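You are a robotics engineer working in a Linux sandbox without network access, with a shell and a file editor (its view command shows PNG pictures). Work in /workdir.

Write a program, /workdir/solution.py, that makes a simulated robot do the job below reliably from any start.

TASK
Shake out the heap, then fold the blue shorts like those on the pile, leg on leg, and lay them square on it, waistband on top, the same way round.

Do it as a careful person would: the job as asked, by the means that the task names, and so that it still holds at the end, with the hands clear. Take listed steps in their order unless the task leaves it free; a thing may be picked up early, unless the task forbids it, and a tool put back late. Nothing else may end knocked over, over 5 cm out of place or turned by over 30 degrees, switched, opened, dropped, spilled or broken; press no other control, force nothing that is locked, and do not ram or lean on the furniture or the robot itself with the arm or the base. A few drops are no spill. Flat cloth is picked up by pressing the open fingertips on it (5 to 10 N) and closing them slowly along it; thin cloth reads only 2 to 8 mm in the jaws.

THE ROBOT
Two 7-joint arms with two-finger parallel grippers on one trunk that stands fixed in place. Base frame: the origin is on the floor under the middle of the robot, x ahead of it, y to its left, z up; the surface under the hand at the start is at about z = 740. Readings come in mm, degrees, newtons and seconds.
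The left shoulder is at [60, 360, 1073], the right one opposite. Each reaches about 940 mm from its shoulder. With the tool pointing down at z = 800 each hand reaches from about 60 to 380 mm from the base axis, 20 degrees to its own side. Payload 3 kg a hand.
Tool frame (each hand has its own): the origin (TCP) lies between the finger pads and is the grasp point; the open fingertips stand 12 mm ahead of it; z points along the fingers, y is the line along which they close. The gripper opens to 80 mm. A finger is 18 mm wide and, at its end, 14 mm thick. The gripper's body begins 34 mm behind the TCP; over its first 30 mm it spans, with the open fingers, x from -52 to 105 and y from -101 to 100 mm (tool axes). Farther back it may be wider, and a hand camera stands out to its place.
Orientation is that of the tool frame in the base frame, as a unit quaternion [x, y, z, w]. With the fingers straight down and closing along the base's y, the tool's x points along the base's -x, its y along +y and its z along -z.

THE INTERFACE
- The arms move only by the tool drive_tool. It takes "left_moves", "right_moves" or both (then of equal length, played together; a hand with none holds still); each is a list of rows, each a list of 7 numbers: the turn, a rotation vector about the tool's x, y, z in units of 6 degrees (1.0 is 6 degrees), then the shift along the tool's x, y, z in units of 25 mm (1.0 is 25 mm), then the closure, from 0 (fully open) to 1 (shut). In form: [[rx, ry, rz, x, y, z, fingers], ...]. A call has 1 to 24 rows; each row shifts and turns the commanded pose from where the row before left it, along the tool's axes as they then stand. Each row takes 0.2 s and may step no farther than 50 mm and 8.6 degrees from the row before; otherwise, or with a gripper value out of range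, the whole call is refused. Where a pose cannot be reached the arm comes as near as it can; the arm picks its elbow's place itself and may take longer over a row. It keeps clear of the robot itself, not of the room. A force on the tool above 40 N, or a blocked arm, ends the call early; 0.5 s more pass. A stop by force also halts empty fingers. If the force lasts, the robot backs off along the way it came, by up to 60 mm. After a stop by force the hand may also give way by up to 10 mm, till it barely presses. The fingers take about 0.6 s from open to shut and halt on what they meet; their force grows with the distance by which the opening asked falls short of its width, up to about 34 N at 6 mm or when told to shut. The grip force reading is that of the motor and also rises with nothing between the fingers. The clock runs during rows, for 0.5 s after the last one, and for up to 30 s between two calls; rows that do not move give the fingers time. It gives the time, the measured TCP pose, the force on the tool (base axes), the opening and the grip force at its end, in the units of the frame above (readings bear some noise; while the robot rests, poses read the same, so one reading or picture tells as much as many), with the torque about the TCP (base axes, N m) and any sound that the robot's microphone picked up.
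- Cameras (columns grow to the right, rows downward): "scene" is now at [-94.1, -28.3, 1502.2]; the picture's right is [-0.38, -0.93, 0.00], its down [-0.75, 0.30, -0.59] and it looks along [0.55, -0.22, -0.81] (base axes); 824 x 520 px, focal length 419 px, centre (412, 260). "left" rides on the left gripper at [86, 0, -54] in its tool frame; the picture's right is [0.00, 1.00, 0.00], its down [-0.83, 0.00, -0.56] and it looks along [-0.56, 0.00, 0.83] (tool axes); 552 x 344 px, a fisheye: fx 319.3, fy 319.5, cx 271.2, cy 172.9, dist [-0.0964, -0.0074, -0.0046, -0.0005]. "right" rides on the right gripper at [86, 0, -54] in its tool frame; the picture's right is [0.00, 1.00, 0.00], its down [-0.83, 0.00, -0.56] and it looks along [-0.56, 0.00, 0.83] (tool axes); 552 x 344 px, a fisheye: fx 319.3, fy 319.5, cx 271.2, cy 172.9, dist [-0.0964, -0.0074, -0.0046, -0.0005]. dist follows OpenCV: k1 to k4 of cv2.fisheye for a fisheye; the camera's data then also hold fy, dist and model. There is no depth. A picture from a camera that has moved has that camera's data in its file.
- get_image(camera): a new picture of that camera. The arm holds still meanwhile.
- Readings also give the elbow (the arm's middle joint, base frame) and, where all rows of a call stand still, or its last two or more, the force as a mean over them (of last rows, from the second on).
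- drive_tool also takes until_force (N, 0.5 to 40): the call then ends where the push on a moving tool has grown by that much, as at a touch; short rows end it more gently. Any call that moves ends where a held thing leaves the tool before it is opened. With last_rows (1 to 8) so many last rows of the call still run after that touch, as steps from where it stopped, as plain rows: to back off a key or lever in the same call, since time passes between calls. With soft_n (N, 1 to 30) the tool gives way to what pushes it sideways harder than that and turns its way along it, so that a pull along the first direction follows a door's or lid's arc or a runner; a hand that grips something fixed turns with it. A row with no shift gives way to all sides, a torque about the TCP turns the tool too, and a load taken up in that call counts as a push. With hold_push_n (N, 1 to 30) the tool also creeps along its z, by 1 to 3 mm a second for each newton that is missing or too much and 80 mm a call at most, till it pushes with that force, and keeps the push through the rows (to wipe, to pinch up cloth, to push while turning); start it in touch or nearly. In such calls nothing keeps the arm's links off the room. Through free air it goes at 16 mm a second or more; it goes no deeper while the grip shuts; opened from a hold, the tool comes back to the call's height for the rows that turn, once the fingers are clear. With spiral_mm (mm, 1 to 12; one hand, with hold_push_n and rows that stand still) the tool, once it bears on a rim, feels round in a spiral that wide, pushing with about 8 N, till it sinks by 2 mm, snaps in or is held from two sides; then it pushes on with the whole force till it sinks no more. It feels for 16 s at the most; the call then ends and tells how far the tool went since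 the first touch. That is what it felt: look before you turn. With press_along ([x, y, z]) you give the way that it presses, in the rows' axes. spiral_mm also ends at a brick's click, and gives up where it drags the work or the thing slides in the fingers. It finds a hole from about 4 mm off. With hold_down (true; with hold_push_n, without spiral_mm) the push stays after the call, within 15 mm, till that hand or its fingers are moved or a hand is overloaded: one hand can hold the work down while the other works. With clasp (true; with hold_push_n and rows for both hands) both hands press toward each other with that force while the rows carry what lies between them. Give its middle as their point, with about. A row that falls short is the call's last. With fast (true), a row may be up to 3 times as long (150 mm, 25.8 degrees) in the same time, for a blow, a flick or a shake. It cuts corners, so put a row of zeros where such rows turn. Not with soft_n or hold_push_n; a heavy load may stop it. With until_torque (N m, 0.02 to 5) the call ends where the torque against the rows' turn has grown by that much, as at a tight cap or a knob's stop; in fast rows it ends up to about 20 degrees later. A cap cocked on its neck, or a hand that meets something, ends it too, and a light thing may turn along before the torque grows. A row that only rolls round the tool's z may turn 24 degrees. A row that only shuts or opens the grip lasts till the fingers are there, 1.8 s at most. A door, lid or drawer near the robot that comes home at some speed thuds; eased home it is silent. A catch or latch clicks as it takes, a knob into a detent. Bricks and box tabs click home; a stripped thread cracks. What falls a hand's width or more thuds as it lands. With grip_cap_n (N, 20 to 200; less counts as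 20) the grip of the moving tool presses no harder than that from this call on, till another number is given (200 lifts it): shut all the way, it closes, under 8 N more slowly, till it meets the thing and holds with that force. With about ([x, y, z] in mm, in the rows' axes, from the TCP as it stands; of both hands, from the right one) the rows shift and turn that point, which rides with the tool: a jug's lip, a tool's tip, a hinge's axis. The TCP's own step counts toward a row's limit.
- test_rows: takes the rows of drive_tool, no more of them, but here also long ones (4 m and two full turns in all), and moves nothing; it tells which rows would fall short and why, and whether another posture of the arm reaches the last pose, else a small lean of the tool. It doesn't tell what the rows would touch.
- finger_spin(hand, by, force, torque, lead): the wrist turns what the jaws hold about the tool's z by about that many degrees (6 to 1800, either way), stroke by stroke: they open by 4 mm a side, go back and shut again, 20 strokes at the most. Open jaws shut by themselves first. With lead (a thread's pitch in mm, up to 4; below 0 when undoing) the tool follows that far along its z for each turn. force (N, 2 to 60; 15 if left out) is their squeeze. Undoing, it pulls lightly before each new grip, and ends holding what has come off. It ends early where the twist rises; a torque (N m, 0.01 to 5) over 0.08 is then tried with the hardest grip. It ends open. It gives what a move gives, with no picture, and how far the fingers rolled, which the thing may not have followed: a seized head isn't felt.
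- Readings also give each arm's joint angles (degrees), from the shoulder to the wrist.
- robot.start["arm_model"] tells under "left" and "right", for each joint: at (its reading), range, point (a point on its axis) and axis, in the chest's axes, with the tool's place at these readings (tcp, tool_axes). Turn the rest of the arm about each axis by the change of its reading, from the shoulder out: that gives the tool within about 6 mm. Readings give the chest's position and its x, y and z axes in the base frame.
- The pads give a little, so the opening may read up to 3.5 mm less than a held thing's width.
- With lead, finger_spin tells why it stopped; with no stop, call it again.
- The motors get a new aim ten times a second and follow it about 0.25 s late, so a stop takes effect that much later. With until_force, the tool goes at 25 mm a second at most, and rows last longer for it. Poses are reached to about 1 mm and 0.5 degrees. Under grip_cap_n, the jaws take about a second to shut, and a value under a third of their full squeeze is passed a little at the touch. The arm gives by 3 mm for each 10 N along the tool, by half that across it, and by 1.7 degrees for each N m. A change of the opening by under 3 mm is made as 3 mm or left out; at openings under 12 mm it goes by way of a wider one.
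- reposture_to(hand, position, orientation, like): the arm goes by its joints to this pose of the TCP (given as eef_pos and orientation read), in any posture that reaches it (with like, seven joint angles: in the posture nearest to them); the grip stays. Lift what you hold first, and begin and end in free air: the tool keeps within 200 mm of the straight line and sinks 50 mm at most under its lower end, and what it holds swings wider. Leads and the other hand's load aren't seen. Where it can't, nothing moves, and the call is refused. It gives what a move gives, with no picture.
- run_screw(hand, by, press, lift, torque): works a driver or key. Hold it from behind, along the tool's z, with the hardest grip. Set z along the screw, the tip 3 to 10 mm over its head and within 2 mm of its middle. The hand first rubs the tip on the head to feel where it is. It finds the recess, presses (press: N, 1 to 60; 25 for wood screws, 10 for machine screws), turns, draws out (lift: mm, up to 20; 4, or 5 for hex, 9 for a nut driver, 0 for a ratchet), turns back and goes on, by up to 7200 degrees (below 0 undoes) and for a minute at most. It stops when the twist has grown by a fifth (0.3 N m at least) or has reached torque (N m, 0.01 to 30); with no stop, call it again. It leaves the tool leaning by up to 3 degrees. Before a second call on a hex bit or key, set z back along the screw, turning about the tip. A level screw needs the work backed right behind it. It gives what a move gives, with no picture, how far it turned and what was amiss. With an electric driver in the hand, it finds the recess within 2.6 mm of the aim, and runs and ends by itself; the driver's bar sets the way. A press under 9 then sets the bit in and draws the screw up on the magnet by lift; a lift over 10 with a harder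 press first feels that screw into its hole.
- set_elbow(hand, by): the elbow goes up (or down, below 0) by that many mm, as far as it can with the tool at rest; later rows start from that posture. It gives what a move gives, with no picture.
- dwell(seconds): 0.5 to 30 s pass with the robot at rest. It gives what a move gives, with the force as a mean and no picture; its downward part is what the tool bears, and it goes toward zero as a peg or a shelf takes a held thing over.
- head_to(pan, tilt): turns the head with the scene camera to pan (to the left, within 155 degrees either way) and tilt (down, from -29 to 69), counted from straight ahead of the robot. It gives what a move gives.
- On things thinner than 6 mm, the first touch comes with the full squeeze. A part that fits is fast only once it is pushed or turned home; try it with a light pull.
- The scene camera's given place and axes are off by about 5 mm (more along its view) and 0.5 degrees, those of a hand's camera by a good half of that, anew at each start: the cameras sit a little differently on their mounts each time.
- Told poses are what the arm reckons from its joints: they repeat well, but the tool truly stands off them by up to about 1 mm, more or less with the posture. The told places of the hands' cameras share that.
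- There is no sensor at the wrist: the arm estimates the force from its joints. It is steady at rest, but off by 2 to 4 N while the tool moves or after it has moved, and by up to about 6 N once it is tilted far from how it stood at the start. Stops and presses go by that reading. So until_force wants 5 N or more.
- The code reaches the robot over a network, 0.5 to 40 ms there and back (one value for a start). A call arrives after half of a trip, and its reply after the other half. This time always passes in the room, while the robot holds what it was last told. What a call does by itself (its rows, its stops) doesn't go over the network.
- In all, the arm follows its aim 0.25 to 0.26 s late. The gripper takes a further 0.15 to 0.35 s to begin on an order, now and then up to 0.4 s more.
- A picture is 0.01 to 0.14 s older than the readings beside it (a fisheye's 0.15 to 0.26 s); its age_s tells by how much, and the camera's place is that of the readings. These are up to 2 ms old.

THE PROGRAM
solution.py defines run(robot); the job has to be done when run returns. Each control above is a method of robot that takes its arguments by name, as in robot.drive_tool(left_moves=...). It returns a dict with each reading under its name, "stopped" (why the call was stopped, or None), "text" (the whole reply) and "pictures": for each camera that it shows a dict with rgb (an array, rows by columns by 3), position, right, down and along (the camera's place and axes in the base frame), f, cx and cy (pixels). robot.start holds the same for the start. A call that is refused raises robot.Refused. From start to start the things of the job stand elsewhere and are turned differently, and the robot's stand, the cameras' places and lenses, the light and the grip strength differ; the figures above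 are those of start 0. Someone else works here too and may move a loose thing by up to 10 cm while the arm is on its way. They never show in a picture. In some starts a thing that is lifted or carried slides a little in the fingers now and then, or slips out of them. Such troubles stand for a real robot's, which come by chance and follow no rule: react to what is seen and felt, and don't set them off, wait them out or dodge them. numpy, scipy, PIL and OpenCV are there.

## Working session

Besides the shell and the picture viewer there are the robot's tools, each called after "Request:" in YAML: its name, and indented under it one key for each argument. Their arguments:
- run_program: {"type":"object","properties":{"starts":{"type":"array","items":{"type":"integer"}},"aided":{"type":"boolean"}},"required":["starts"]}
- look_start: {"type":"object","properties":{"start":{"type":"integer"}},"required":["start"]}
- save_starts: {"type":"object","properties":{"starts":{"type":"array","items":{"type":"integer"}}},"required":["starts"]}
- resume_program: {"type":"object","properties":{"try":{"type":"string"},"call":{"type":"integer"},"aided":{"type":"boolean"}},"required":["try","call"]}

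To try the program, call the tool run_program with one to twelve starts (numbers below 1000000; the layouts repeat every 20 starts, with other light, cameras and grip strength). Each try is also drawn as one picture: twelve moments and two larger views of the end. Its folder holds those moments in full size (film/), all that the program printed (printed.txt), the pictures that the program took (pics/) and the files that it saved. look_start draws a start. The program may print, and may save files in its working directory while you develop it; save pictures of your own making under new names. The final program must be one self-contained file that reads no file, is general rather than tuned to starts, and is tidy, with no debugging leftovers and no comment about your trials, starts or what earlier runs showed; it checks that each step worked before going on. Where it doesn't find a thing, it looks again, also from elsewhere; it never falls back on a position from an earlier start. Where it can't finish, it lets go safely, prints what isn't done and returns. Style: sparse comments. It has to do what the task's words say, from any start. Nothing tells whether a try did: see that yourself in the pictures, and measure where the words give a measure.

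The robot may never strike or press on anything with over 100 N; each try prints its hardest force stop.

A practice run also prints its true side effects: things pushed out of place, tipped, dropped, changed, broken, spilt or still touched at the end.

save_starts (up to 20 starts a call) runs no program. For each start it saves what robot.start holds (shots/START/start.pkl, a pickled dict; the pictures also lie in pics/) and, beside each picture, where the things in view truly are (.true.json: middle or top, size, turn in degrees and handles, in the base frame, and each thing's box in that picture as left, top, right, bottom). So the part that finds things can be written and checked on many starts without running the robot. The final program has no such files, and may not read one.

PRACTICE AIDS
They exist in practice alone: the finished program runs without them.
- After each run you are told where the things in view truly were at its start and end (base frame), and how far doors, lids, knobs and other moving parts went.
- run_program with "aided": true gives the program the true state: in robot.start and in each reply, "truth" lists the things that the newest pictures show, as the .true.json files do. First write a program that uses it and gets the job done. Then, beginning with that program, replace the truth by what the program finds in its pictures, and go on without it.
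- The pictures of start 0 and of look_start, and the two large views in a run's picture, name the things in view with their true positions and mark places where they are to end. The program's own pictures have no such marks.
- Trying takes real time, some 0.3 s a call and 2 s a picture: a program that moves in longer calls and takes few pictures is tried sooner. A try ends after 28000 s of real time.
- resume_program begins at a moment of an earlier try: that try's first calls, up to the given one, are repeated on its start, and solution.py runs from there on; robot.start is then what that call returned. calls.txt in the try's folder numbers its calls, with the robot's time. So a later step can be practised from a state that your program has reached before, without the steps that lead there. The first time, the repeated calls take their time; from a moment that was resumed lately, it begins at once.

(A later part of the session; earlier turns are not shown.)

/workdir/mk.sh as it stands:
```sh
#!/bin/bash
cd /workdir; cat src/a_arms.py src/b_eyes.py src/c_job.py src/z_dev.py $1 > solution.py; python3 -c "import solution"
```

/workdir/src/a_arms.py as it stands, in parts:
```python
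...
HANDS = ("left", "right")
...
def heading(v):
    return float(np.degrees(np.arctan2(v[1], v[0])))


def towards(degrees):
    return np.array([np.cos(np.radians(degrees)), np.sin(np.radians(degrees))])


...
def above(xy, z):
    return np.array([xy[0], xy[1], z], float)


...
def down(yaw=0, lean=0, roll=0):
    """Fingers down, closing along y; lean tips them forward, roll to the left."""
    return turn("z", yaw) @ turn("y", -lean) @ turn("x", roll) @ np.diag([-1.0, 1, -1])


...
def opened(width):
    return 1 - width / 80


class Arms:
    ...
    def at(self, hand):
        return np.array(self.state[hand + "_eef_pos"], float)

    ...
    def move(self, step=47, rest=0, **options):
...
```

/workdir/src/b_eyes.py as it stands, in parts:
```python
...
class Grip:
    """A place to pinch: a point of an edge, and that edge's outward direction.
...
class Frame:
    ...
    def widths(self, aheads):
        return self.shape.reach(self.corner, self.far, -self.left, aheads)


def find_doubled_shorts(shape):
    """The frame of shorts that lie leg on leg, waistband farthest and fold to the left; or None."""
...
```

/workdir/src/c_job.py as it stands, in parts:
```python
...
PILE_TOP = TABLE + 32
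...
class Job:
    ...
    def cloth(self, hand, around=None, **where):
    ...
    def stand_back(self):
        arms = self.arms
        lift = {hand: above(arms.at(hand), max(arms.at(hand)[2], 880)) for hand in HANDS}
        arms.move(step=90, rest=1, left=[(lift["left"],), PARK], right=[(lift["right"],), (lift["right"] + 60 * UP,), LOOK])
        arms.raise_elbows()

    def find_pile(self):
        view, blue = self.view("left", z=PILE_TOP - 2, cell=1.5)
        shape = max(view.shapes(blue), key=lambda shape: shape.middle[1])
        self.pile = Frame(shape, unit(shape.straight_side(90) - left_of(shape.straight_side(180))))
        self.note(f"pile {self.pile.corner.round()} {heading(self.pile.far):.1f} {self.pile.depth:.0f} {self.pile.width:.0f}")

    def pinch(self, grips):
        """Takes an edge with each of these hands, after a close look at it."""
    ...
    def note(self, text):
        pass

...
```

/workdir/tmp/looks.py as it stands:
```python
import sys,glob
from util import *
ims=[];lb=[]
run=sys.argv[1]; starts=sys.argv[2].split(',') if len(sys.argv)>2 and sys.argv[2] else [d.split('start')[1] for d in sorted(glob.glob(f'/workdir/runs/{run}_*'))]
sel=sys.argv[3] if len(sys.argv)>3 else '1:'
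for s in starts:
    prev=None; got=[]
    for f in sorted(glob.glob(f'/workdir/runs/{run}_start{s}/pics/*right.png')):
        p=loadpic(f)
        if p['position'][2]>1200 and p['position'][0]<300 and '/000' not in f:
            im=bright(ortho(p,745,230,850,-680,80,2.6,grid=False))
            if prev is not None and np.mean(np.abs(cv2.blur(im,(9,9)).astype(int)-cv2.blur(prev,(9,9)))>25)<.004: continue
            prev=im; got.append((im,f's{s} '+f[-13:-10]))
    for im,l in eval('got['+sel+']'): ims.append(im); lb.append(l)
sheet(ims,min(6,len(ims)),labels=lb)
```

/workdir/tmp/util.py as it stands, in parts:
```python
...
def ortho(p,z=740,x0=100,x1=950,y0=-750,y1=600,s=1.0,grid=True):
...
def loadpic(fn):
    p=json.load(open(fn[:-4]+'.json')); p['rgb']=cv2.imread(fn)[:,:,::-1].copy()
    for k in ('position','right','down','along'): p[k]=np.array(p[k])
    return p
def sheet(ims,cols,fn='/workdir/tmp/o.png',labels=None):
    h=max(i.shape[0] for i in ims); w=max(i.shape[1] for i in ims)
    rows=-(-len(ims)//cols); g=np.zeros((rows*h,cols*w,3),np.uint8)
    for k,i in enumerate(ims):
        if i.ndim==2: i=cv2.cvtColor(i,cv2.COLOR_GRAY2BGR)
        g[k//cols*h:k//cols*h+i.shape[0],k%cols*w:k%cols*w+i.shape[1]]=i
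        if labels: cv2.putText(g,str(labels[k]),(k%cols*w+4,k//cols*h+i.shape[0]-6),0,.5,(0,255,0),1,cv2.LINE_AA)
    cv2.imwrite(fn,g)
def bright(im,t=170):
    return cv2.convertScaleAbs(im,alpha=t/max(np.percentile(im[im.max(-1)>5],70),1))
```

Request:
run_program:
  starts: [0,1,2,3,4,5,7,10,13,14]
  aided: true

```text
start 0: the program ran to its end; ended at 261 s after 143 calls; force stops 0; side effects: none; picture: runs/018_start0/film.png
truly, at the start (base frame, mm): blue work shorts middle [463.0, -174.0, 774.0], its own corners (two of the hem, then the upper outer ends) [[484.0, -218.0, 741.0], [495.0, -106.0, 741.0], [501.0, -96.0, 766.0], [501.0, -213.0, 762.0]], the middle of its top edge [462.0, -91.0, 784.0], 18% lying open; folded work shorts middle [559.0, 233.0, 764.0], turned -88.0 degrees; folded work shorts middle [549.0, 229.0, 748.0], turned -90.0 degrees
truly, at the end (base frame, mm): blue work shorts middle [543.0, 278.0, 783.0], its own corners (two of the hem, then the upper outer ends) [[674.0, 184.0, 774.0], [658.0, 105.0, 767.0], [637.0, 176.0, 791.0], [654.0, 250.0, 795.0]], the middle of its top edge [660.0, 351.0, 781.0], 30% lying open; folded work shorts middle [559.0, 233.0, 764.0], turned -88.0 degrees; folded work shorts middle [549.0, 229.0, 748.0], turned -90.0 degrees

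start 1: the program ran to its end; ended at 403 s after 225 calls; force stops 0; side effects: none; picture: runs/018_start1/film.png
truly, at the start (base frame, mm): blue work shorts middle [444.0, -144.0, 773.0], its own corners (two of the hem, then the upper outer ends) [[398.0, -134.0, 741.0], [407.0, -263.0, 741.0], [512.0, -262.0, 745.0], [537.0, -114.0, 742.0]], the middle of its top edge [464.0, -220.0, 741.0], 18% lying open; folded work shorts middle [498.0, 197.0, 764.0], turned -79.0 degrees; folded work shorts middle [491.0, 199.0, 748.0], turned -81.0 degrees
truly, at the end (base frame, mm): blue work shorts middle [550.0, -303.0, 748.0], its own corners (two of the hem, then the upper outer ends) [[775.0, -9.0, 754.0], [729.0, -566.0, 775.0], [361.0, -517.0, 753.0], [315.0, -154.0, 761.0]], the middle of its top edge [335.0, -333.0, 742.0], 73% lying open; folded work shorts middle [498.0, 197.0, 764.0], turned -79.0 degrees; folded work shorts middle [491.0, 199.0, 748.0], turned -81.0 degrees
the cloth slipped from the right hand

start 2: the program ran to its end; ended at 255 s after 147 calls; force stops 0; side effects: none; picture: runs/018_start2/film.png
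truly, at the start (base frame, mm): blue work shorts middle [444.0, -144.0, 773.0], its own corners (two of the hem, then the upper outer ends) [[398.0, -134.0, 741.0], [407.0, -263.0, 741.0], [512.0, -262.0, 745.0], [537.0, -114.0, 742.0]], the middle of its top edge [464.0, -220.0, 741.0], 18% lying open; folded work shorts middle [510.0, 204.0, 764.0], turned -77.0 degrees; folded work shorts middle [502.0, 207.0, 748.0], turned -79.0 degrees
truly, at the end (base frame, mm): blue work shorts middle [478.0, 226.0, 783.0], its own corners (two of the hem, then the upper outer ends) [[575.0, 50.0, 770.0], [488.0, 72.0, 773.0], [651.0, 259.0, 790.0], [640.0, 226.0, 785.0]], the middle of its top edge [584.0, 401.0, 763.0], 33% lying open; folded work shorts middle [510.0, 204.0, 764.0], turned -77.0 degrees; folded work shorts middle [502.0, 207.0, 748.0], turned -79.0 degrees

start 3: the program ran to its end; ended at 225 s after 125 calls; force stops 0; side effects: none; picture: runs/018_start3/film.png
truly, at the start (base frame, mm): blue work shorts middle [463.0, -174.0, 774.0], its own corners (two of the hem, then the upper outer ends) [[484.0, -218.0, 741.0], [495.0, -106.0, 741.0], [501.0, -96.0, 766.0], [501.0, -213.0, 762.0]], the middle of its top edge [462.0, -91.0, 784.0], 18% lying open; folded work shorts middle [549.0, 244.0, 764.0], turned -86.0 degrees; folded work shorts middle [540.0, 243.0, 748.0], turned -87.0 degrees
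truly, at the end (base frame, mm): blue work shorts middle [519.0, -239.0, 747.0], its own corners (two of the hem, then the upper outer ends) [[315.0, -417.0, 762.0], [316.0, -423.0, 750.0], [744.0, -293.0, 752.0], [739.0, -276.0, 755.0]], the middle of its top edge [756.0, -105.0, 750.0], 49% lying open; folded work shorts middle [549.0, 244.0, 764.0], turned -86.0 degrees; folded work shorts middle [540.0, 243.0, 748.0], turned -87.0 degrees

start 4: the program ran to its end; ended at 345 s after 191 calls; force stops 0; side effects: none; picture: runs/018_start4/film.png
truly, at the start (base frame, mm): blue work shorts middle [456.0, -185.0, 773.0], its own corners (two of the hem, then the upper outer ends) [[502.0, -196.0, 741.0], [493.0, -67.0, 741.0], [388.0, -67.0, 745.0], [363.0, -216.0, 742.0]], the middle of its top edge [436.0, -110.0, 741.0], 18% lying open; folded work shorts middle [499.0, 202.0, 764.0], turned -79.0 degrees; folded work shorts middle [492.0, 204.0, 748.0], turned -80.0 degrees
truly, at the end (base frame, mm): blue work shorts middle [582.0, -383.0, 777.0], its own corners (two of the hem, then the upper outer ends) [[529.0, -386.0, 741.0], [580.0, -344.0, 745.0], [448.0, -397.0, 747.0], [463.0, -440.0, 742.0]], the middle of its top edge [547.0, -360.0, 746.0], 18% lying open; folded work shorts middle [499.0, 202.0, 764.0], turned -79.0 degrees; folded work shorts middle [492.0, 204.0, 748.0], turned -80.0 degrees
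the cloth slipped from the right hand
the shorts still hang in a bunch
the shorts still hang in a bunch
the shorts still hang in a bunch
the shorts still hang in a bunch
the shorts still hang in a bunch

start 5: the program ran to its end; ended at 309 s after 174 calls; force stops 0; side effects: none; picture: runs/018_start5/film.png
truly, at the start (base frame, mm): blue work shorts middle [456.0, -186.0, 773.0], its own corners (two of the hem, then the upper outer ends) [[502.0, -196.0, 741.0], [493.0, -67.0, 741.0], [388.0, -68.0, 745.0], [363.0, -216.0, 742.0]], the middle of its top edge [436.0, -110.0, 741.0], 18% lying open; folded work shorts middle [476.0, 155.0, 764.0], turned -93.0 degrees; folded work shorts middle [465.0, 154.0, 748.0], turned -95.0 degrees
truly, at the end (base frame, mm): blue work shorts middle [467.0, 182.0, 783.0], its own corners (two of the hem, then the upper outer ends) [[533.0, -1.0, 781.0], [520.0, 27.0, 773.0], [620.0, 148.0, 789.0], [610.0, 105.0, 789.0]], the middle of its top edge [606.0, 284.0, 775.0], 31% lying open; folded work shorts middle [476.0, 155.0, 764.0], turned -93.0 degrees; folded work shorts middle [465.0, 154.0, 748.0], turned -95.0 degrees
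the cloth slipped from the right hand

start 7: the program ran to its end; ended at 368 s after 198 calls; force stops 0; side effects: none; picture: runs/018_start7/film.png
truly, at the start (base frame, mm): blue work shorts middle [437.0, -156.0, 774.0], its own corners (two of the hem, then the upper outer ends) [[416.0, -112.0, 741.0], [405.0, -224.0, 741.0], [399.0, -234.0, 766.0], [399.0, -117.0, 762.0]], the middle of its top edge [438.0, -239.0, 784.0], 18% lying open; folded work shorts middle [492.0, 219.0, 764.0], turned -98.0 degrees; folded work shorts middle [483.0, 224.0, 748.0], turned -100.0 degrees
truly, at the end (base frame, mm): blue work shorts middle [555.0, -321.0, 747.0], its own corners (two of the hem, then the upper outer ends) [[782.0, -2.0, 751.0], [740.0, -553.0, 775.0], [371.0, -529.0, 746.0], [319.0, -159.0, 757.0]], the middle of its top edge [336.0, -348.0, 743.0], 72% lying open; folded work shorts middle [492.0, 219.0, 764.0], turned -98.0 degrees; folded work shorts middle [483.0, 224.0, 748.0], turned -100.0 degrees
the left hand fell short
the left hand fell short
the left hand fell short
the cloth slipped from the right hand

start 10: the program ran to its end; ended at 368 s after 198 calls; force stops 0; side effects: none; picture: runs/018_start10/film.png
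truly, at the start (base frame, mm): blue work shorts middle [463.0, -174.0, 774.0], its own corners (two of the hem, then the upper outer ends) [[484.0, -218.0, 741.0], [495.0, -106.0, 741.0], [501.0, -96.0, 766.0], [501.0, -213.0, 762.0]], the middle of its top edge [462.0, -91.0, 784.0], 18% lying open; folded work shorts middle [532.0, 216.0, 764.0], turned -93.0 degrees; folded work shorts middle [521.0, 215.0, 748.0], turned -95.0 degrees
truly, at the end (base frame, mm): blue work shorts middle [568.0, -317.0, 746.0], its own corners (two of the hem, then the upper outer ends) [[790.0, -589.0, 744.0], [790.0, -22.0, 761.0], [345.0, -136.0, 751.0], [345.0, -485.0, 758.0]], the middle of its top edge [348.0, -315.0, 742.0], 76% lying open; folded work shorts middle [532.0, 216.0, 764.0], turned -93.0 degrees; folded work shorts middle [521.0, 215.0, 748.0], turned -95.0 degrees
the cloth slipped from the right hand

start 13: the program ran to its end; ended at 203 s after 120 calls; force stops 0; side effects: none; picture: runs/018_start13/film.png
truly, at the start (base frame, mm): blue work shorts middle [437.0, -156.0, 774.0], its own corners (two of the hem, then the upper outer ends) [[416.0, -112.0, 741.0], [405.0, -224.0, 741.0], [399.0, -234.0, 766.0], [399.0, -117.0, 762.0]], the middle of its top edge [438.0, -239.0, 784.0], 18% lying open; folded work shorts middle [560.0, 153.0, 764.0], turned -95.0 degrees; folded work shorts middle [549.0, 155.0, 748.0], turned -96.0 degrees
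truly, at the end (base frame, mm): blue work shorts middle [533.0, 204.0, 782.0], its own corners (two of the hem, then the upper outer ends) [[557.0, 16.0, 773.0], [575.0, 7.0, 774.0], [668.0, 130.0, 785.0], [668.0, 154.0, 797.0]], the middle of its top edge [680.0, 310.0, 764.0], 30% lying open; folded work shorts middle [560.0, 153.0, 764.0], turned -95.0 degrees; folded work shorts middle [549.0, 155.0, 748.0], turned -96.0 degrees

start 14: the program ran to its end; ended at 337 s after 198 calls; force stops 0; side effects: none; picture: runs/018_start14/film.png
truly, at the start (base frame, mm): blue work shorts middle [456.0, -185.0, 773.0], its own corners (two of the hem, then the upper outer ends) [[502.0, -196.0, 741.0], [493.0, -67.0, 741.0], [388.0, -67.0, 745.0], [363.0, -216.0, 742.0]], the middle of its top edge [436.0, -110.0, 741.0], 18% lying open; folded work shorts middle [550.0, 201.0, 764.0], turned -82.0 degrees; folded work shorts middle [542.0, 202.0, 748.0], turned -83.0 degrees
truly, at the end (base frame, mm): blue work shorts middle [532.0, 241.0, 784.0], its own corners (two of the hem, then the upper outer ends) [[625.0, 83.0, 773.0], [642.0, 70.0, 785.0], [649.0, 175.0, 799.0], [655.0, 232.0, 804.0]], the middle of its top edge [651.0, 355.0, 774.0], 29% lying open; folded work shorts middle [550.0, 201.0, 764.0], turned -82.0 degrees; folded work shorts middle [542.0, 202.0, 748.0], turned -83.0 degrees
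the cloth slipped from the right hand
the cloth slipped from the right hand
```

```bash
cd /workdir/tmp; cat > brief.py <<'E'
import sys,glob,re
run=sys.argv[1]; only=sys.argv[2].split(',') if len(sys.argv)>2 else None
for d in sorted(glob.glob(f'/workdir/runs/{run}_*'),key=lambda d:int(d.split('start')[1])):
    if only and d.split('start')[1] not in only: continue
    out=[]
    for l in open(d+'/log.txt'):
        w=l.split()
        n=re.search(r' n=(\d+)',l); n=n and n[1]
        g=''.join(re.findall(r' [LR]=\S+',l)); ws='/'.join(x for x in re.findall(r' w(\S+) F',l) if float(x)<20)
        o=re.search(r' o(0\.\d+)',l); o=o[1][1:] if o else ''
        if w[0]=='look': out.append(f'\n  #{n} '+re.sub(r'\s+',' ',l[5:l.index(' t=')]).replace('None','-').replace('[ ','[')+o)
        elif w[0]=='pinch' and ws: out.append(f'p{ws}')
        elif w[0] in('trail',): out.append(f't{w[1]}')
        elif w[0] in('span',): out.append(f's{w[1]}{g}')
        elif w[0]=='SETBACK': out.append(f'!{n} '+l[8:l.index(' t=')].replace('the cloth slipped from the','slip'))
        elif w[0] in('end','lifted','laid','folded'): out.append(f'{w[0]}#{n}({ws})')
    print(d.split('/')[-1],' '.join(out))
E
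python3 brief.py 018; python3 looks.py 018 0,2,3,5,13,14 '-4:'
```

```text
018_start0 
  #5 - 47 - .18 p8.4 t258 p3.4 t575 p3.2 p3.2/3.2 s540 L=w0+15 R=h1+2 
  #51 tips 142 - .58 p3.2/8.4 s540 L=h0+14 R=h1+2 
  #74 hems 167 - .7 p2.5/2.9 s329 L=w0+18 R=w1+18 
  #99 waist 220 [347 273 0 220 470 344 246 181 463 342 248 182] .93 p2.9/4.4 folded#113(2.9/4.2) 
  #119 legs 120 - [484 120 180 238 268 304].5 p4.2/3.2 lifted#131(4.0/3.0) laid#133(4.0/3.0) end#139()
018_start1 
  #5 - 45 [256 151 29 45 124 79 77 2 128 161 159 3] .18 p8.5 t411 p4.5 t555 p2.5 p3.8/2.5 s540 L=w1+14 R=h0+30 
  #52 tips 148 - .61 p3.5/3.0 s540 L=h1+6 R=h0+20 
  #75 hems 183 - .76 p2.5/2.2 s313 L=w1+35 R=w0+31 
  #99 waist 202 [345 280 -12 202 473 305 191 180 487 340 251 187] .85 p4.8/4.0 s540 L=h1+33 R=h0+4 
  #123 hems 190 - .78 p2.8/0.0 p2.5 p2.5/0.0 p2.5 p2.5/1.8 s310 L=w1+21 R=w0+29 
  #157 waist 216 [348 280 -17 216 473 341 244 181 488 329 233 188] .91 p2.0/8.2 !167 slip right hand goal [335 165 900] [729 50 840] 
  #178 - 67 [309 150 -2 67 217 98 60 49 236 239 215 25] .29 p12.8 t253 p4.2 t597 p3.8 p2.8/4.0 s540 L=h0+5 R=h1+34
018_start2 
  #5 - 46 [259 151 35 46 127 74 74 0 131 168 163 6] .18 p8.0 t429 p3.4 t553 p3.2 p2.9/3.2 s540 L=w1+16 R=h0+22 
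  #53 tips 148 - .6 p3.5/3.8 s540 L=h1+8 R=h0+5 
  #76 hems 185 - .74 p2.3/3.1 s329 L=w1+35 R=w0+19 
  #101 waist 224 [372 286 -8 224 486 333 225 183 484 346 245 189] .91 p11.3/9.1 p8.5/3.0 folded#117(3.0/3.0) 
  #123 legs 120 - [464 120 188 248 282 327].49 p4.6/3.1 lifted#135(3.7/3.0) laid#137(3.7/2.9) end#143()
018_start3 
  #5 - 50 - .18 p7.3 t257 p2.9 t595 p2.9 p3.1/2.9 s540 L=w0+14 R=h1+3 
  #52 tips 146 - .58 p3.4/3.8 s540 L=h0+18 R=h1+8 
  #76 hems 174 - .7 p2.5/2.3 s323 L=w0+18 R=w1+26 
  #100 waist 234 [358 289 -3 234 494 352 255 187 486 356 249 190] .93 p6.7/3.8 folded#115(3.1/3.6) 
  #121 legs 123 - [520 123 150 254 272 288].49
018_start4 
  #5 - 44 - .18 p4.3 t233 p2.0 t509 p1.7 p1.7 p3.5/1.7 s537 L=h1+19 R=w0+169 
  #52 tips 138 - .57 p2.9/3.5 !65 slip right hand goal [500 -10 1310] [500 -550 1310] 
  #75 - 50 - .2 p11.3 t62 
  #98 - 51 - .2 p10.1 t70 
  #122 - 47 - .19 p9.3 t30 
  #145 - 44 - .17 p13.0 t63 
  #168 - 47 - .18 p12.2 t37
018_start5 
  #5 - 44 - .18 p3.9 t236 p3.3 t390 p3.0 t377 p1.2 !54 slip right hand goal [430 -280 1470] 
  #59 - 79 [344 197 -59 79 215 250 244 7 101 162 161 1] .32 p3.9 t416 p2.7 t563 p2.4 p3.3/2.4 s540 L=h1+48 R=h0+43 
  #105 tips 175 - .71 p1.8/2.1 s325 L=w1+29 R=w0+22 
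  #130 waist 226 [345 283 1 226 483 334 240 184 486 350 252 187] .92 p3.6/6.6 folded#145(3.0/3.0) 
  #151 legs 121 - [463 121 192 248 277 314].5 p6.9/8.1 lifted#162(3.9/3.6) laid#164(4.2/3.6) end#170()
018_start7 
  #5 - 50 - .18 p7.9 t298 p4.3 t527 p4.0 p3.6/4.0 s540 L=h0+4 R=h1+43 
  #51 tips 176 - .69 !58 the left hand fell short goal [364 -223 759] [367 -429 759] 
  #62 - 176 - .69 !69 the left hand fell short goal [365 -223 759] [367 -429 759] 
  #73 - 176 - .69 !80 the left hand fell short goal [365 -223 759] [367 -429 759] 
  #84 - 176 - .69 p3.6 t308 p4.0 t516 p2.9 p4.7/2.9 s540 L=h1+48 R=h0+100 
  #131 tips 160 - .63 p2.2/8.3 !141 slip right hand goal [408 -181 900] [450 -488 900] 
  #152 - 51 - .17 p4.7 t334 p4.3 t590 p4.0 p2.9/4.0 s540 L=h0+13 R=h1+39
018_start10 
  #5 - 48 - .18 p3.9 t314 p3.3 t568 p3.2 p4.2/3.2 s540 L=w1+12 R=h0+17 
  #53 tips 133 - .54 p4.1/1.1 !63 slip right hand goal [326 -118 900] [768 -569 900] 
  #74 - 53 - .21 p8.7 t309 p4.0 t449 p3.9 p4.1/3.9 s539 L=h1+1 R=w0+68 
  #121 tips 136 - .55 p4.1/3.5 s540 L=h1+8 R=h0+15 
  #145 hems 194 - .79 p2.5/0.0 p2.5 p2.5/2.8 s297 L=w1+33 R=w0+30 
  #174 waist 195 [352 287 -3 195 484 342 238 185 479 283 173 184] .81 p4.3/4.1 s539 L=h1+6 R=h0+62
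018_start13 
  #5 - 49 - .18 p7.8 t305 p3.5 t597 p3.2 p3.2 p3.5/3.2 s540 L=h0+16 R=h1+12 
  #52 tips 180 - .72 p1.8/1.7 s330 L=w0+18 R=w1+19 
  #76 waist 231 [364 288 -7 231 481 336 237 185 480 347 244 188] .94 p2.9/7.7 folded#90(2.8/4.5) 
  #96 legs 116 - [476 116 176 234 263 314].47 p4.1/4.2 lifted#108(3.8/3.9) laid#110(3.8/3.9) end#116()
018_start14 
  #5 - 45 - .18 p3.8 t257 p2.9 t421 p8.9 !40 slip right hand goal [430 -280 1470] 
  #45 - 74 - .29 p4.3 !52 slip right hand goal [430 -280 1470] 
  #57 - 69 [243 151 -23 69 291 241 161 118 144 37 36 1] .27 p9.1 t201 p3.6 t491 p3.1 p4.3/3.1 s541 L=w0+77 R=h1+33 
  #104 tips 164 - .65 p3.4/2.9 s540 L=h0+5 R=h1+21 
  #128 hems 178 - .72 p3.6/1.7 s306 L=w0+32 R=w1+20 
  #153 waist 227 [361 286 -8 227 481 338 243 179 493 351 249 190] .92 p3.1/2.9 folded#168(2.6/2.6) 
  #174 legs 123 - [489 123 190 236 268 314].49 p11.8/8.4 lifted#186(10.1/3.8) laid#188(10.1/3.8) end#194()
```

View /workdir/tmp/o.png

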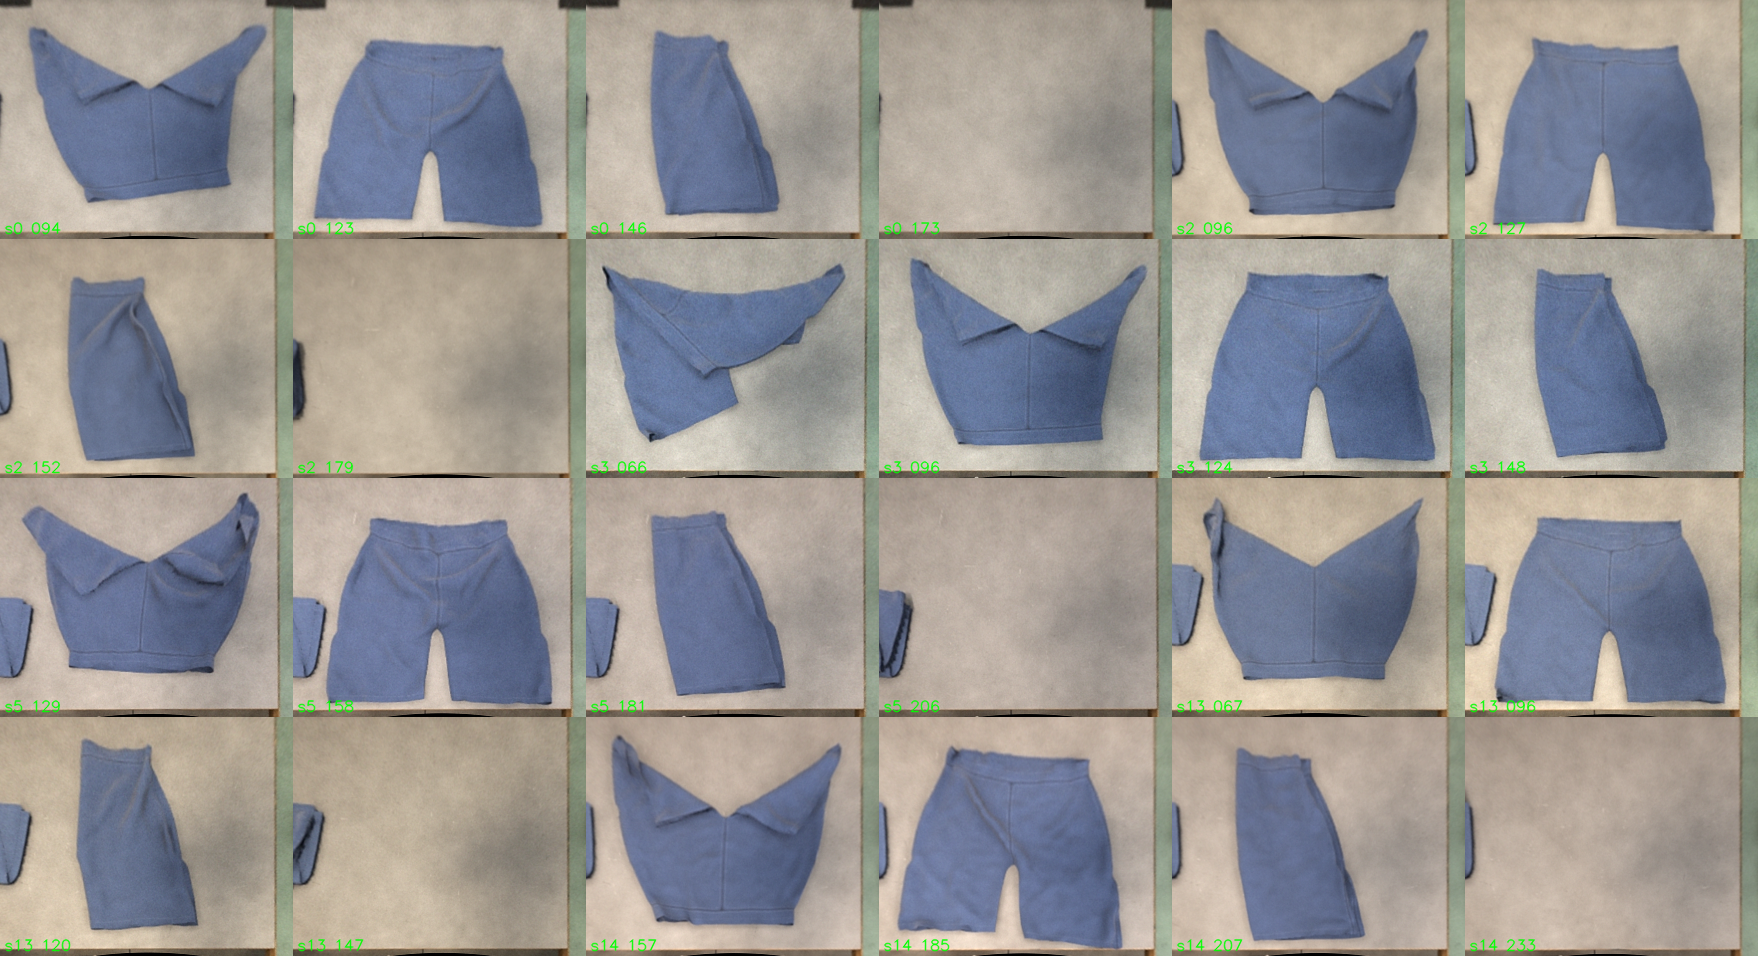

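```bash
cd /workdir/tmp; cat > ends.py <<'E'
import sys,glob,re
from util import *
ims=[];lb=[]
run=sys.argv[1]; starts=sys.argv[2].split(',')
for s in starts:
    d=f'/workdir/runs/{run}_start{s}'
    fs=[f for f in sorted(glob.glob(d+'/pics/*left.png')) if '/000' not in f]
    ps=[p for p in map(loadpic,fs) if p['position'][2]>1100 and p['position'][1]>150]
    m=re.findall(r'pile \[\s*(\S+?)\.?\s+(\S+?)\.?\] (\S+) (\S+) (\S+)',open(d+'/log.txt').read())[-1]
    c=np.array([float(m[0]),float(m[1])]); a=np.radians(float(m[2])); far=np.array([np.cos(a),np.sin(a)]); left=np.array([-far[1],far[0]])
    mid=c+135*far-150*left
    row=[]
    for p,z in ((ps[0],770),(ps[-1],780)):
        im=bright(ortho(p,z,mid[0]-220,mid[0]+220,mid[1]-220,mid[1]+220,1.2,grid=False),150)
        P=lambda q:(int((mid[1]+220-q[1])/1.2),int((mid[0]+220-q[0])/1.2))
        cv2.polylines(im,[np.array([P(c+137*far-155*left+i*139*far+j*158.5*left) for i,j in((1,1),(1,-1),(-1,-1),(-1,1))])],True,(0,0,255),1)
        row.append(im)
    ims.append(np.vstack(row if len(sys.argv)>3 else row[1:])); lb.append('s'+s)
sheet(ims,min(5,len(ims)),labels=lb)
E
python3 ends.py 018 0,2,5,13,14 both
```

```text
(no output)
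```

View /workdir/tmp/o.png

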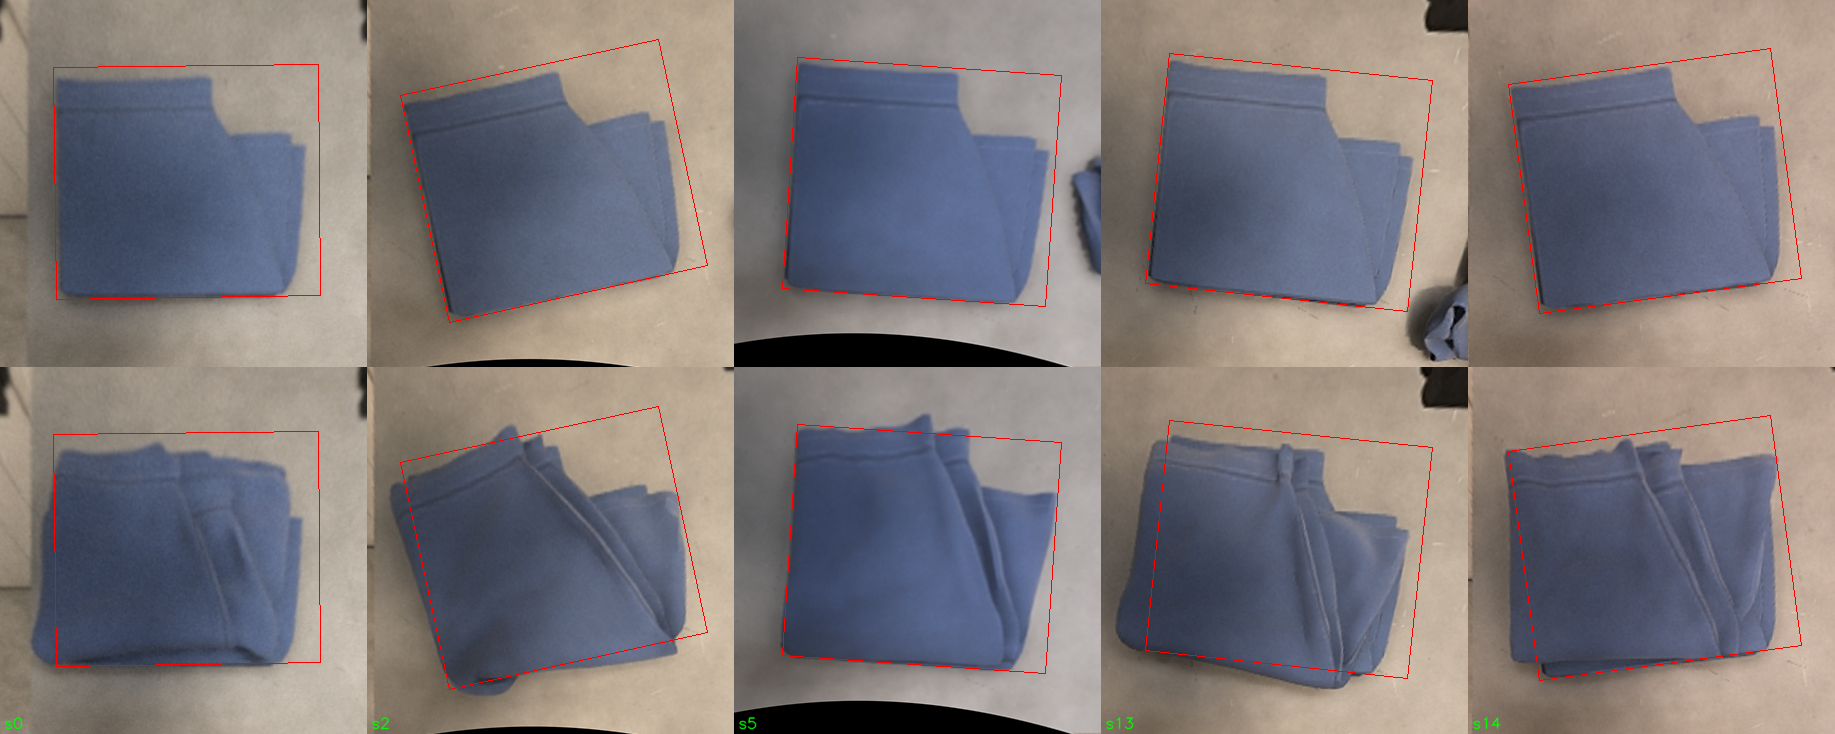

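```bash
cd /workdir/runs; for s in 0 2 5 13 14; do echo s$s; grep -E "^(pile|pinch|lifted|laid|end)" 018_start$s/log.txt | tail -6 | sed -E 's/ t=[0-9]+//; s/ [LR]=.*//' | cut -c1-215; done; ls 018_start13/film; cd ../tmp; python3 - <<'E'
import sys,glob,re
from util import *
ims=[];lb=[]
for s in (0,2,5,13,14):
    d=f'/workdir/runs/018_start{s}'
    fs=[f for f in sorted(glob.glob(d+'/pics/*.png'))]
    ps=[(f,loadpic(f)) for f in fs[-12:]]
    low=[(f,p) for f,p in ps if p['position'][2]<950][-2:]
    for f,p in low: ims.append(cv2.resize(bright(p['rgb'][:,:,::-1].copy()),None,fx=.66,fy=.66)); lb.append(f's{s} '+f.split('/')[-1])
sheet(ims,4,labels=lb)
E
```

```text
s0
pinch n=128 L[524 -100 754] w43.9 F[-3 4 7] R[549 -341 755] w58.0 F[0 -0 4] | [313 -379 756] [315 -419 742] [747 -285 751] [738 -250 754] o0.5 top770
pinch n=129 L[524 -100 754] w43.9 F[-2 4 7] R[550 -341 755] w58.0 F[-1 -0 8] | [313 -379 756] [315 -419 742] [747 -285 751] [738 -250 754] o0.5 top770
pinch n=130 L[524 -104 756] w4.2 F[-0 -6 8] R[550 -339 755] w3.2 F[-1 4 8] | [313 -375 756] [316 -419 742] [747 -282 753] [737 -244 755] o0.49 top769
lifted n=131 L[586 -103 1090] w4.0 F[-2 3 -1] R[608 -329 1090] w3.0 F[1 -0 -3] | [544 -300 826] [547 -371 847] [652 -299 905] [667 -217 887] o0.15 top1098
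laid n=133 L[445 364 804] w4.0 F[0 2 2] R[448 138 804] w3.0 F[1 -0 -0] | [678 185 774] [663 105 761] [641 174 790] [662 251 791] o0.29 top812
end n=139 L[388 230 1129] w80.0 F[-1 -0 1] R[318 -300 1250] w79.6 F[0 0 -1] | [674 184 774] [658 105 767] [637 176 791] [654 250 795] o0.3 top806
s2
pinch n=132 L[508 -111 756] w44.3 F[-0 -0 4] R[499 -359 755] w57.8 F[-1 0 5] | [293 -423 753] [311 -401 754] [745 -286 761] [740 -284 750] o0.48 top782
pinch n=133 L[508 -112 755] w44.2 F[1 -2 7] R[499 -359 755] w57.8 F[-0 0 8] | [293 -423 753] [311 -401 754] [745 -286 761] [740 -284 750] o0.48 top782
pinch n=134 L[508 -116 756] w4.6 F[-2 -7 9] R[500 -355 756] w3.1 F[0 9 10] | [296 -422 756] [315 -400 754] [743 -278 762] [739 -281 750] o0.47 top782
lifted n=135 L[569 -117 1089] w3.7 F[1 -2 -1] R[560 -346 1092] w3.0 F[2 3 -1] | [596 -395 903] [437 -361 959] [635 -215 839] [572 -257 849] o0.17 top1100
laid n=137 L[372 315 804] w3.7 F[2 -5 -1] R[420 91 805] w2.9 F[1 2 1] | [576 50 773] [488 72 773] [650 259 792] [640 226 786] o0.32 top816
end n=143 L[391 231 1129] w80.0 F[1 -0 -1] R[320 -300 1250] w79.6 F[-1 1 -0] | [575 50 770] [488 72 773] [651 259 790] [640 226 785] o0.33 top810
s5
pile [348. 314.] -3.8 268 304 n=152 L[389 231 1129] w79.8 F[-1 1 -1] R[322 -300 1251] w80.1 F[-1 0 -0] | [306 -430 750] [315 -412 765] [751 -250 748] [750 -263 754] o0.5 top766
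pinch n=160 L[502 -115 755] w43.8 F[0 3 5] R[519 -362 755] w57.9 F[-2 -1 11] | [306 -430 750] [315 -412 765] [751 -250 748] [750 -263 754] o0.5 top766
pinch n=161 L[502 -122 759] w6.9 F[2 -10 9] R[520 -354 756] w8.1 F[-4 16 10] | [306 -431 750] [314 -409 764] [748 -251 748] [748 -264 754] o0.48 top766
lifted n=162 L[566 -123 1090] w3.9 F[0 -2 -2] R[577 -344 1093] w3.6 F[0 4 -3] | [605 -396 894] [554 -383 896] [637 -256 856] [601 -311 865] o0.13 top1096
laid n=164 L[375 298 805] w4.2 F[2 -4 3] R[362 76 804] w3.6 F[2 4 0] | [532 -1 783] [520 27 773] [620 150 793] [610 105 789] o0.3 top812
end n=170 L[389 230 1130] w79.5 F[0 2 0] R[321 -299 1251] w80.1 F[1 0 0] | [533 -1 781] [520 27 773] [620 148 789] [610 105 789] o0.31 top801
s13
pinch n=105 L[542 -137 755] w43.7 F[-1 2 2] R[529 -366 755] w58.0 F[-1 0 3] | [315 -424 761] [309 -433 752] [762 -309 751] [756 -311 766] o0.47 top778
pinch n=106 L[542 -137 755] w43.8 F[-4 4 9] R[529 -366 755] w58.0 F[-2 1 8] | [315 -424 761] [309 -433 752] [762 -309 751] [756 -311 766] o0.47 top778
pinch n=107 L[541 -141 756] w4.1 F[1 -4 9] R[530 -362 756] w4.2 F[-1 8 7] | [319 -423 762] [308 -432 752] [762 -307 752] [754 -310 765] o0.46 top772
lifted n=108 L[604 -142 1086] w3.8 F[-1 -3 -4] R[591 -360 1090] w3.9 F[-2 4 -2] | [567 -419 901] [582 -424 884] [607 -296 867] [672 -288 880] o0.14 top1099
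laid n=110 L[460 302 805] w3.8 F[3 -2 0] R[438 85 805] w3.9 F[1 4 2] | [582 3 774] [600 -4 773] [680 130 785] [682 142 794] o0.29 top817
end n=116 L[388 228 1130] w79.9 F[0 1 -1] R[323 -301 1249] w79.7 F[-1 -1 1] | [557 16 773] [575 7 774] [668 130 785] [668 154 797] o0.3 top810
s14
pinch n=183 L[518 -106 756] w43.7 F[2 0 4] R[518 -340 755] w58.3 F[-3 -0 10] | [288 -389 752] [281 -411 748] [728 -278 759] [738 -254 754] o0.49 top774
pinch n=184 L[518 -107 755] w43.4 F[1 1 7] R[518 -340 755] w58.3 F[-3 0 8] | [288 -389 752] [281 -411 748] [728 -278 759] [738 -254 754] o0.49 top774
pinch n=185 L[517 -111 757] w11.8 F[2 -9 8] R[520 -336 758] w8.4 F[0 4 12] | [290 -384 753] [281 -409 748] [724 -278 760] [735 -255 754] o0.48 top774
lifted n=186 L[579 -112 1090] w10.1 F[0 -2 0] R[576 -330 1092] w3.8 F[0 1 -1] | [542 -369 874] [577 -380 853] [620 -284 888] [616 -246 869] o0.12 top1095
laid n=188 L[424 324 804] w10.1 F[4 -2 3] R[454 107 805] w3.8 F[1 0 3] | [644 82 772] [659 67 781] [663 170 798] [671 221 800] o0.28 top809
end n=194 L[389 229 1130] w79.9 F[1 0 -0] R[319 -300 1249] w79.9 F[0 -2 -0] | [625 83 773] [642 70 785] [649 175 799] [655 232 804] o0.29 top808
00_0s.png
01_20s.png
02_32s.png
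03_51s.png
04_62s.png
05_83s.png
06_94s.png
07_114s.png
08_132s.png
09_159s.png
10_176s.png
11_203s.png
```

View /workdir/runs/018_start13/film.png

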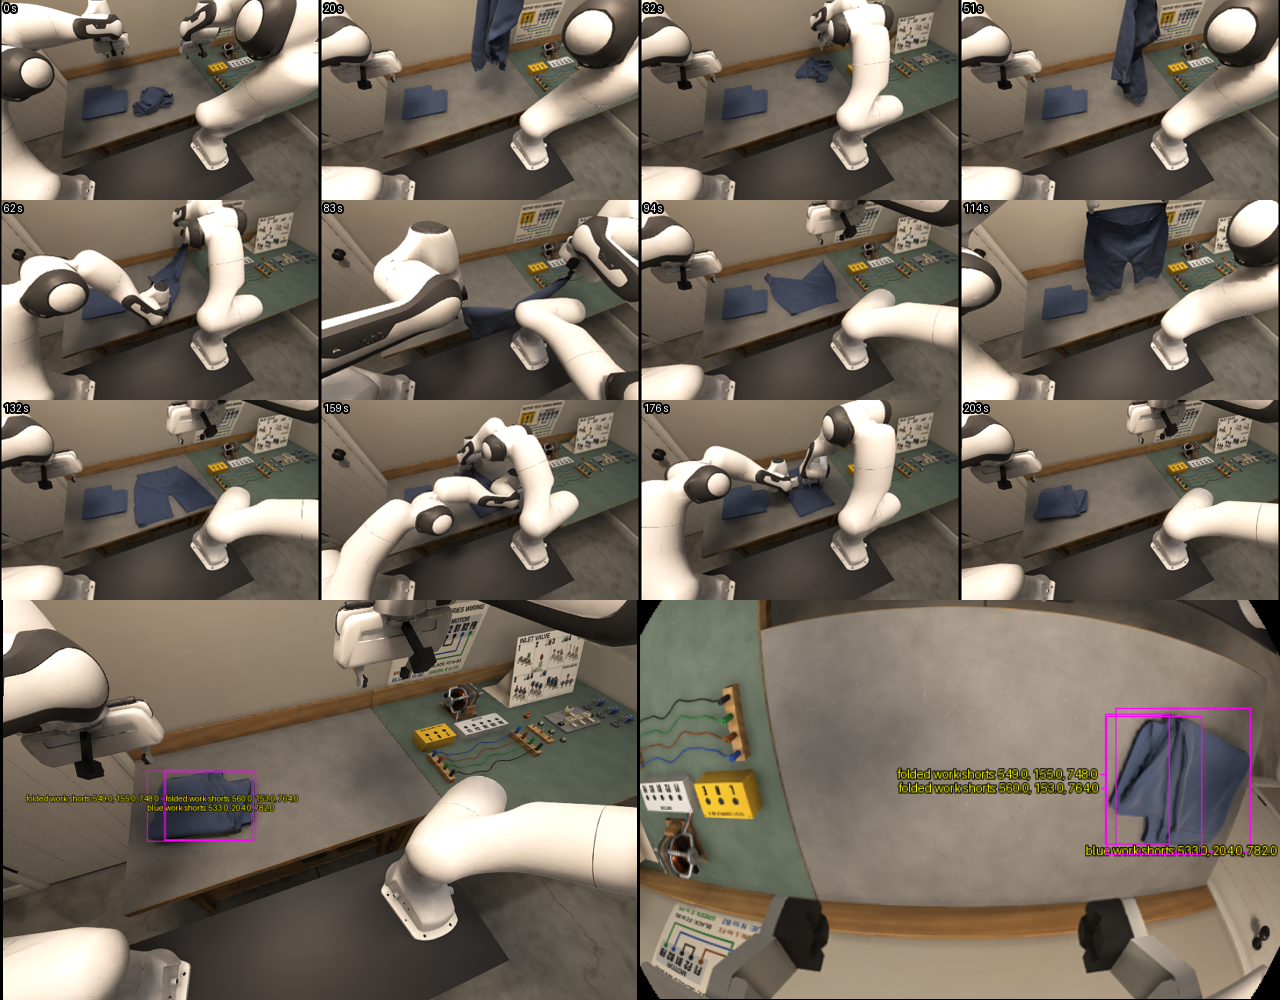

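```bash
cd /workdir; cat > dev/x3.py <<'E'

def _experiment(robot):
    job = Job(robot); arms = job.arms
    job.find_pile(); pile = job.pile
    robot.head_to(pan=12, tilt=52)
    doubled = find_doubled_shorts(job.cloth("right"))
    ahead = doubled.depth - (pile.depth - 22)
    job.pinch({"left": Grip(doubled.at(ahead, 0), doubled.left, depth=10, opening=44, roll=-4),
               "right": Grip(doubled.at(ahead, doubled.widths([ahead])[0]), -doubled.left, depth=19, opening=58, roll=4)})
    span = max(arms.span() - 3, 218)
    def carry(corners, yaw):
        across = above(towards(yaw - 90), 0)
        arms.move(step=35, left=[(corner, down(yaw, 0, -8)) for corner in corners],
                  right=[(corner + span * across, down(yaw, 0, 8)) for corner in corners])
    def snap(t, cams=("scene",)):
        for c in cams: arms.state = robot.get_image(camera=c)
        job.note(t)
    snap("pinched", ("left", "right"))
    carry([arms.at("left") + (0, 0, 120), arms.at("left") + (60, 0, 340)], heading(doubled.far))
    snap("lifted")
    P = lambda a, h: above(pile.at(a, 15), PILE_TOP + h)
    carry([P(pile.depth + 70, 330), P(pile.depth + 70, 260)], heading(pile.far))
    snap("over")
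    carry([P(200, 160)], heading(pile.far))
    snap("half")
    carry([P(75, 60), P(28, 32)], heading(pile.far))
    snap("laid", ("scene", "left", "right"))
    arms.move(**{hand: (None, None, opened(24)) for hand in HANDS})
    snap("opened", ("left", "right"))
    arms.move(step=20, **{hand: (arms.at(hand) + above(s * 12 * pile.left, 60),) for hand, s in zip(HANDS, (1, -1))})
    job.stand_back()
    snap("end", ("scene", "left"))
E
./mk.sh dev/x3.py
```

```text
(no output)
```

Request:
resume_program:
  try: "018_start13"
  call: 96
  aided: true

```text
start 13: the program crashed; ended at 186 s after 14 calls; force stops 0; side effects: shorts is still touched; picture: runs/019_start13/film.png
truly, at the start (base frame, mm): blue work shorts middle [437.0, -156.0, 774.0], its own corners (two of the hem, then the upper outer ends) [[416.0, -112.0, 741.0], [405.0, -224.0, 741.0], [399.0, -234.0, 766.0], [399.0, -117.0, 762.0]], the middle of its top edge [438.0, -239.0, 784.0], 18% lying open; folded work shorts middle [560.0, 153.0, 764.0], turned -95.0 degrees; folded work shorts middle [549.0, 155.0, 748.0], turned -96.0 degrees
truly, at the end (base frame, mm): blue work shorts middle [534.0, -255.0, 747.0], its own corners (two of the hem, then the upper outer ends) [[318.0, -423.0, 762.0], [308.0, -432.0, 752.0], [762.0, -308.0, 752.0], [754.0, -310.0, 765.0]], the middle of its top edge [773.0, -135.0, 761.0], 46% lying open; folded work shorts middle [560.0, 153.0, 764.0], turned -95.0 degrees; folded work shorts middle [549.0, 155.0, 748.0], turned -96.0 degrees
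Traceback (most recent call last):
  File "solution.py", line 747, in run
    (_experiment if "_experiment" in globals() else _run)(_Counting(robot))
    ~~~~~~~~~~~~~~~~~~~~~~~~~~~~~~~~~~~~~~~~~~~~~~~~~~~~~^^^^^^^^^^^^^^^^^^
  File "solution.py", line 765, in _experiment
    snap("pinched", ("left", "right"))
    ~~~~^^^^^^^^^^^^^^^^^^^^^^^^^^^^^^
  File "solution.py", line 764, in snap
    job.note(t)
    ~~~~~~~~^^^
  File "solution.py", line 723, in <lambda>
    Job.note = lambda self, text: _line(self.arms, text)
                                  ~~~~~^^^^^^^^^^^^^^^^^
  File "solution.py", line 711, in _line
    s = f"{tag} t={r['clock']:.0f} n={_N[0]}"
                   ~^^^^^^^^^
KeyError: 'clock'
```

```bash
cd /workdir; sed -i 's/arms.state = robot.get_image(camera=c)/robot.get_image(camera=c)/' dev/x3.py; ./mk.sh dev/x3.py
```

```text
(no output)
```

Request:
resume_program:
  try: "018_start13"
  call: 96
  aided: true

```text
start 13: the program ran to its end; ended at 201 s after 33 calls; force stops 0; side effects: none; picture: runs/020_start13/film.png
truly, at the start (base frame, mm): blue work shorts middle [437.0, -156.0, 774.0], its own corners (two of the hem, then the upper outer ends) [[416.0, -112.0, 741.0], [405.0, -224.0, 741.0], [399.0, -234.0, 766.0], [399.0, -117.0, 762.0]], the middle of its top edge [438.0, -239.0, 784.0], 18% lying open; folded work shorts middle [560.0, 153.0, 764.0], turned -95.0 degrees; folded work shorts middle [549.0, 155.0, 748.0], turned -96.0 degrees
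truly, at the end (base frame, mm): blue work shorts middle [536.0, 184.0, 784.0], its own corners (two of the hem, then the upper outer ends) [[583.0, 3.0, 774.0], [600.0, -5.0, 772.0], [655.0, 130.0, 783.0], [682.0, 141.0, 784.0]], the middle of its top edge [667.0, 312.0, 770.0], 29% lying open; folded work shorts middle [560.0, 153.0, 764.0], turned -95.0 degrees; folded work shorts middle [549.0, 155.0, 748.0], turned -96.0 degrees
```

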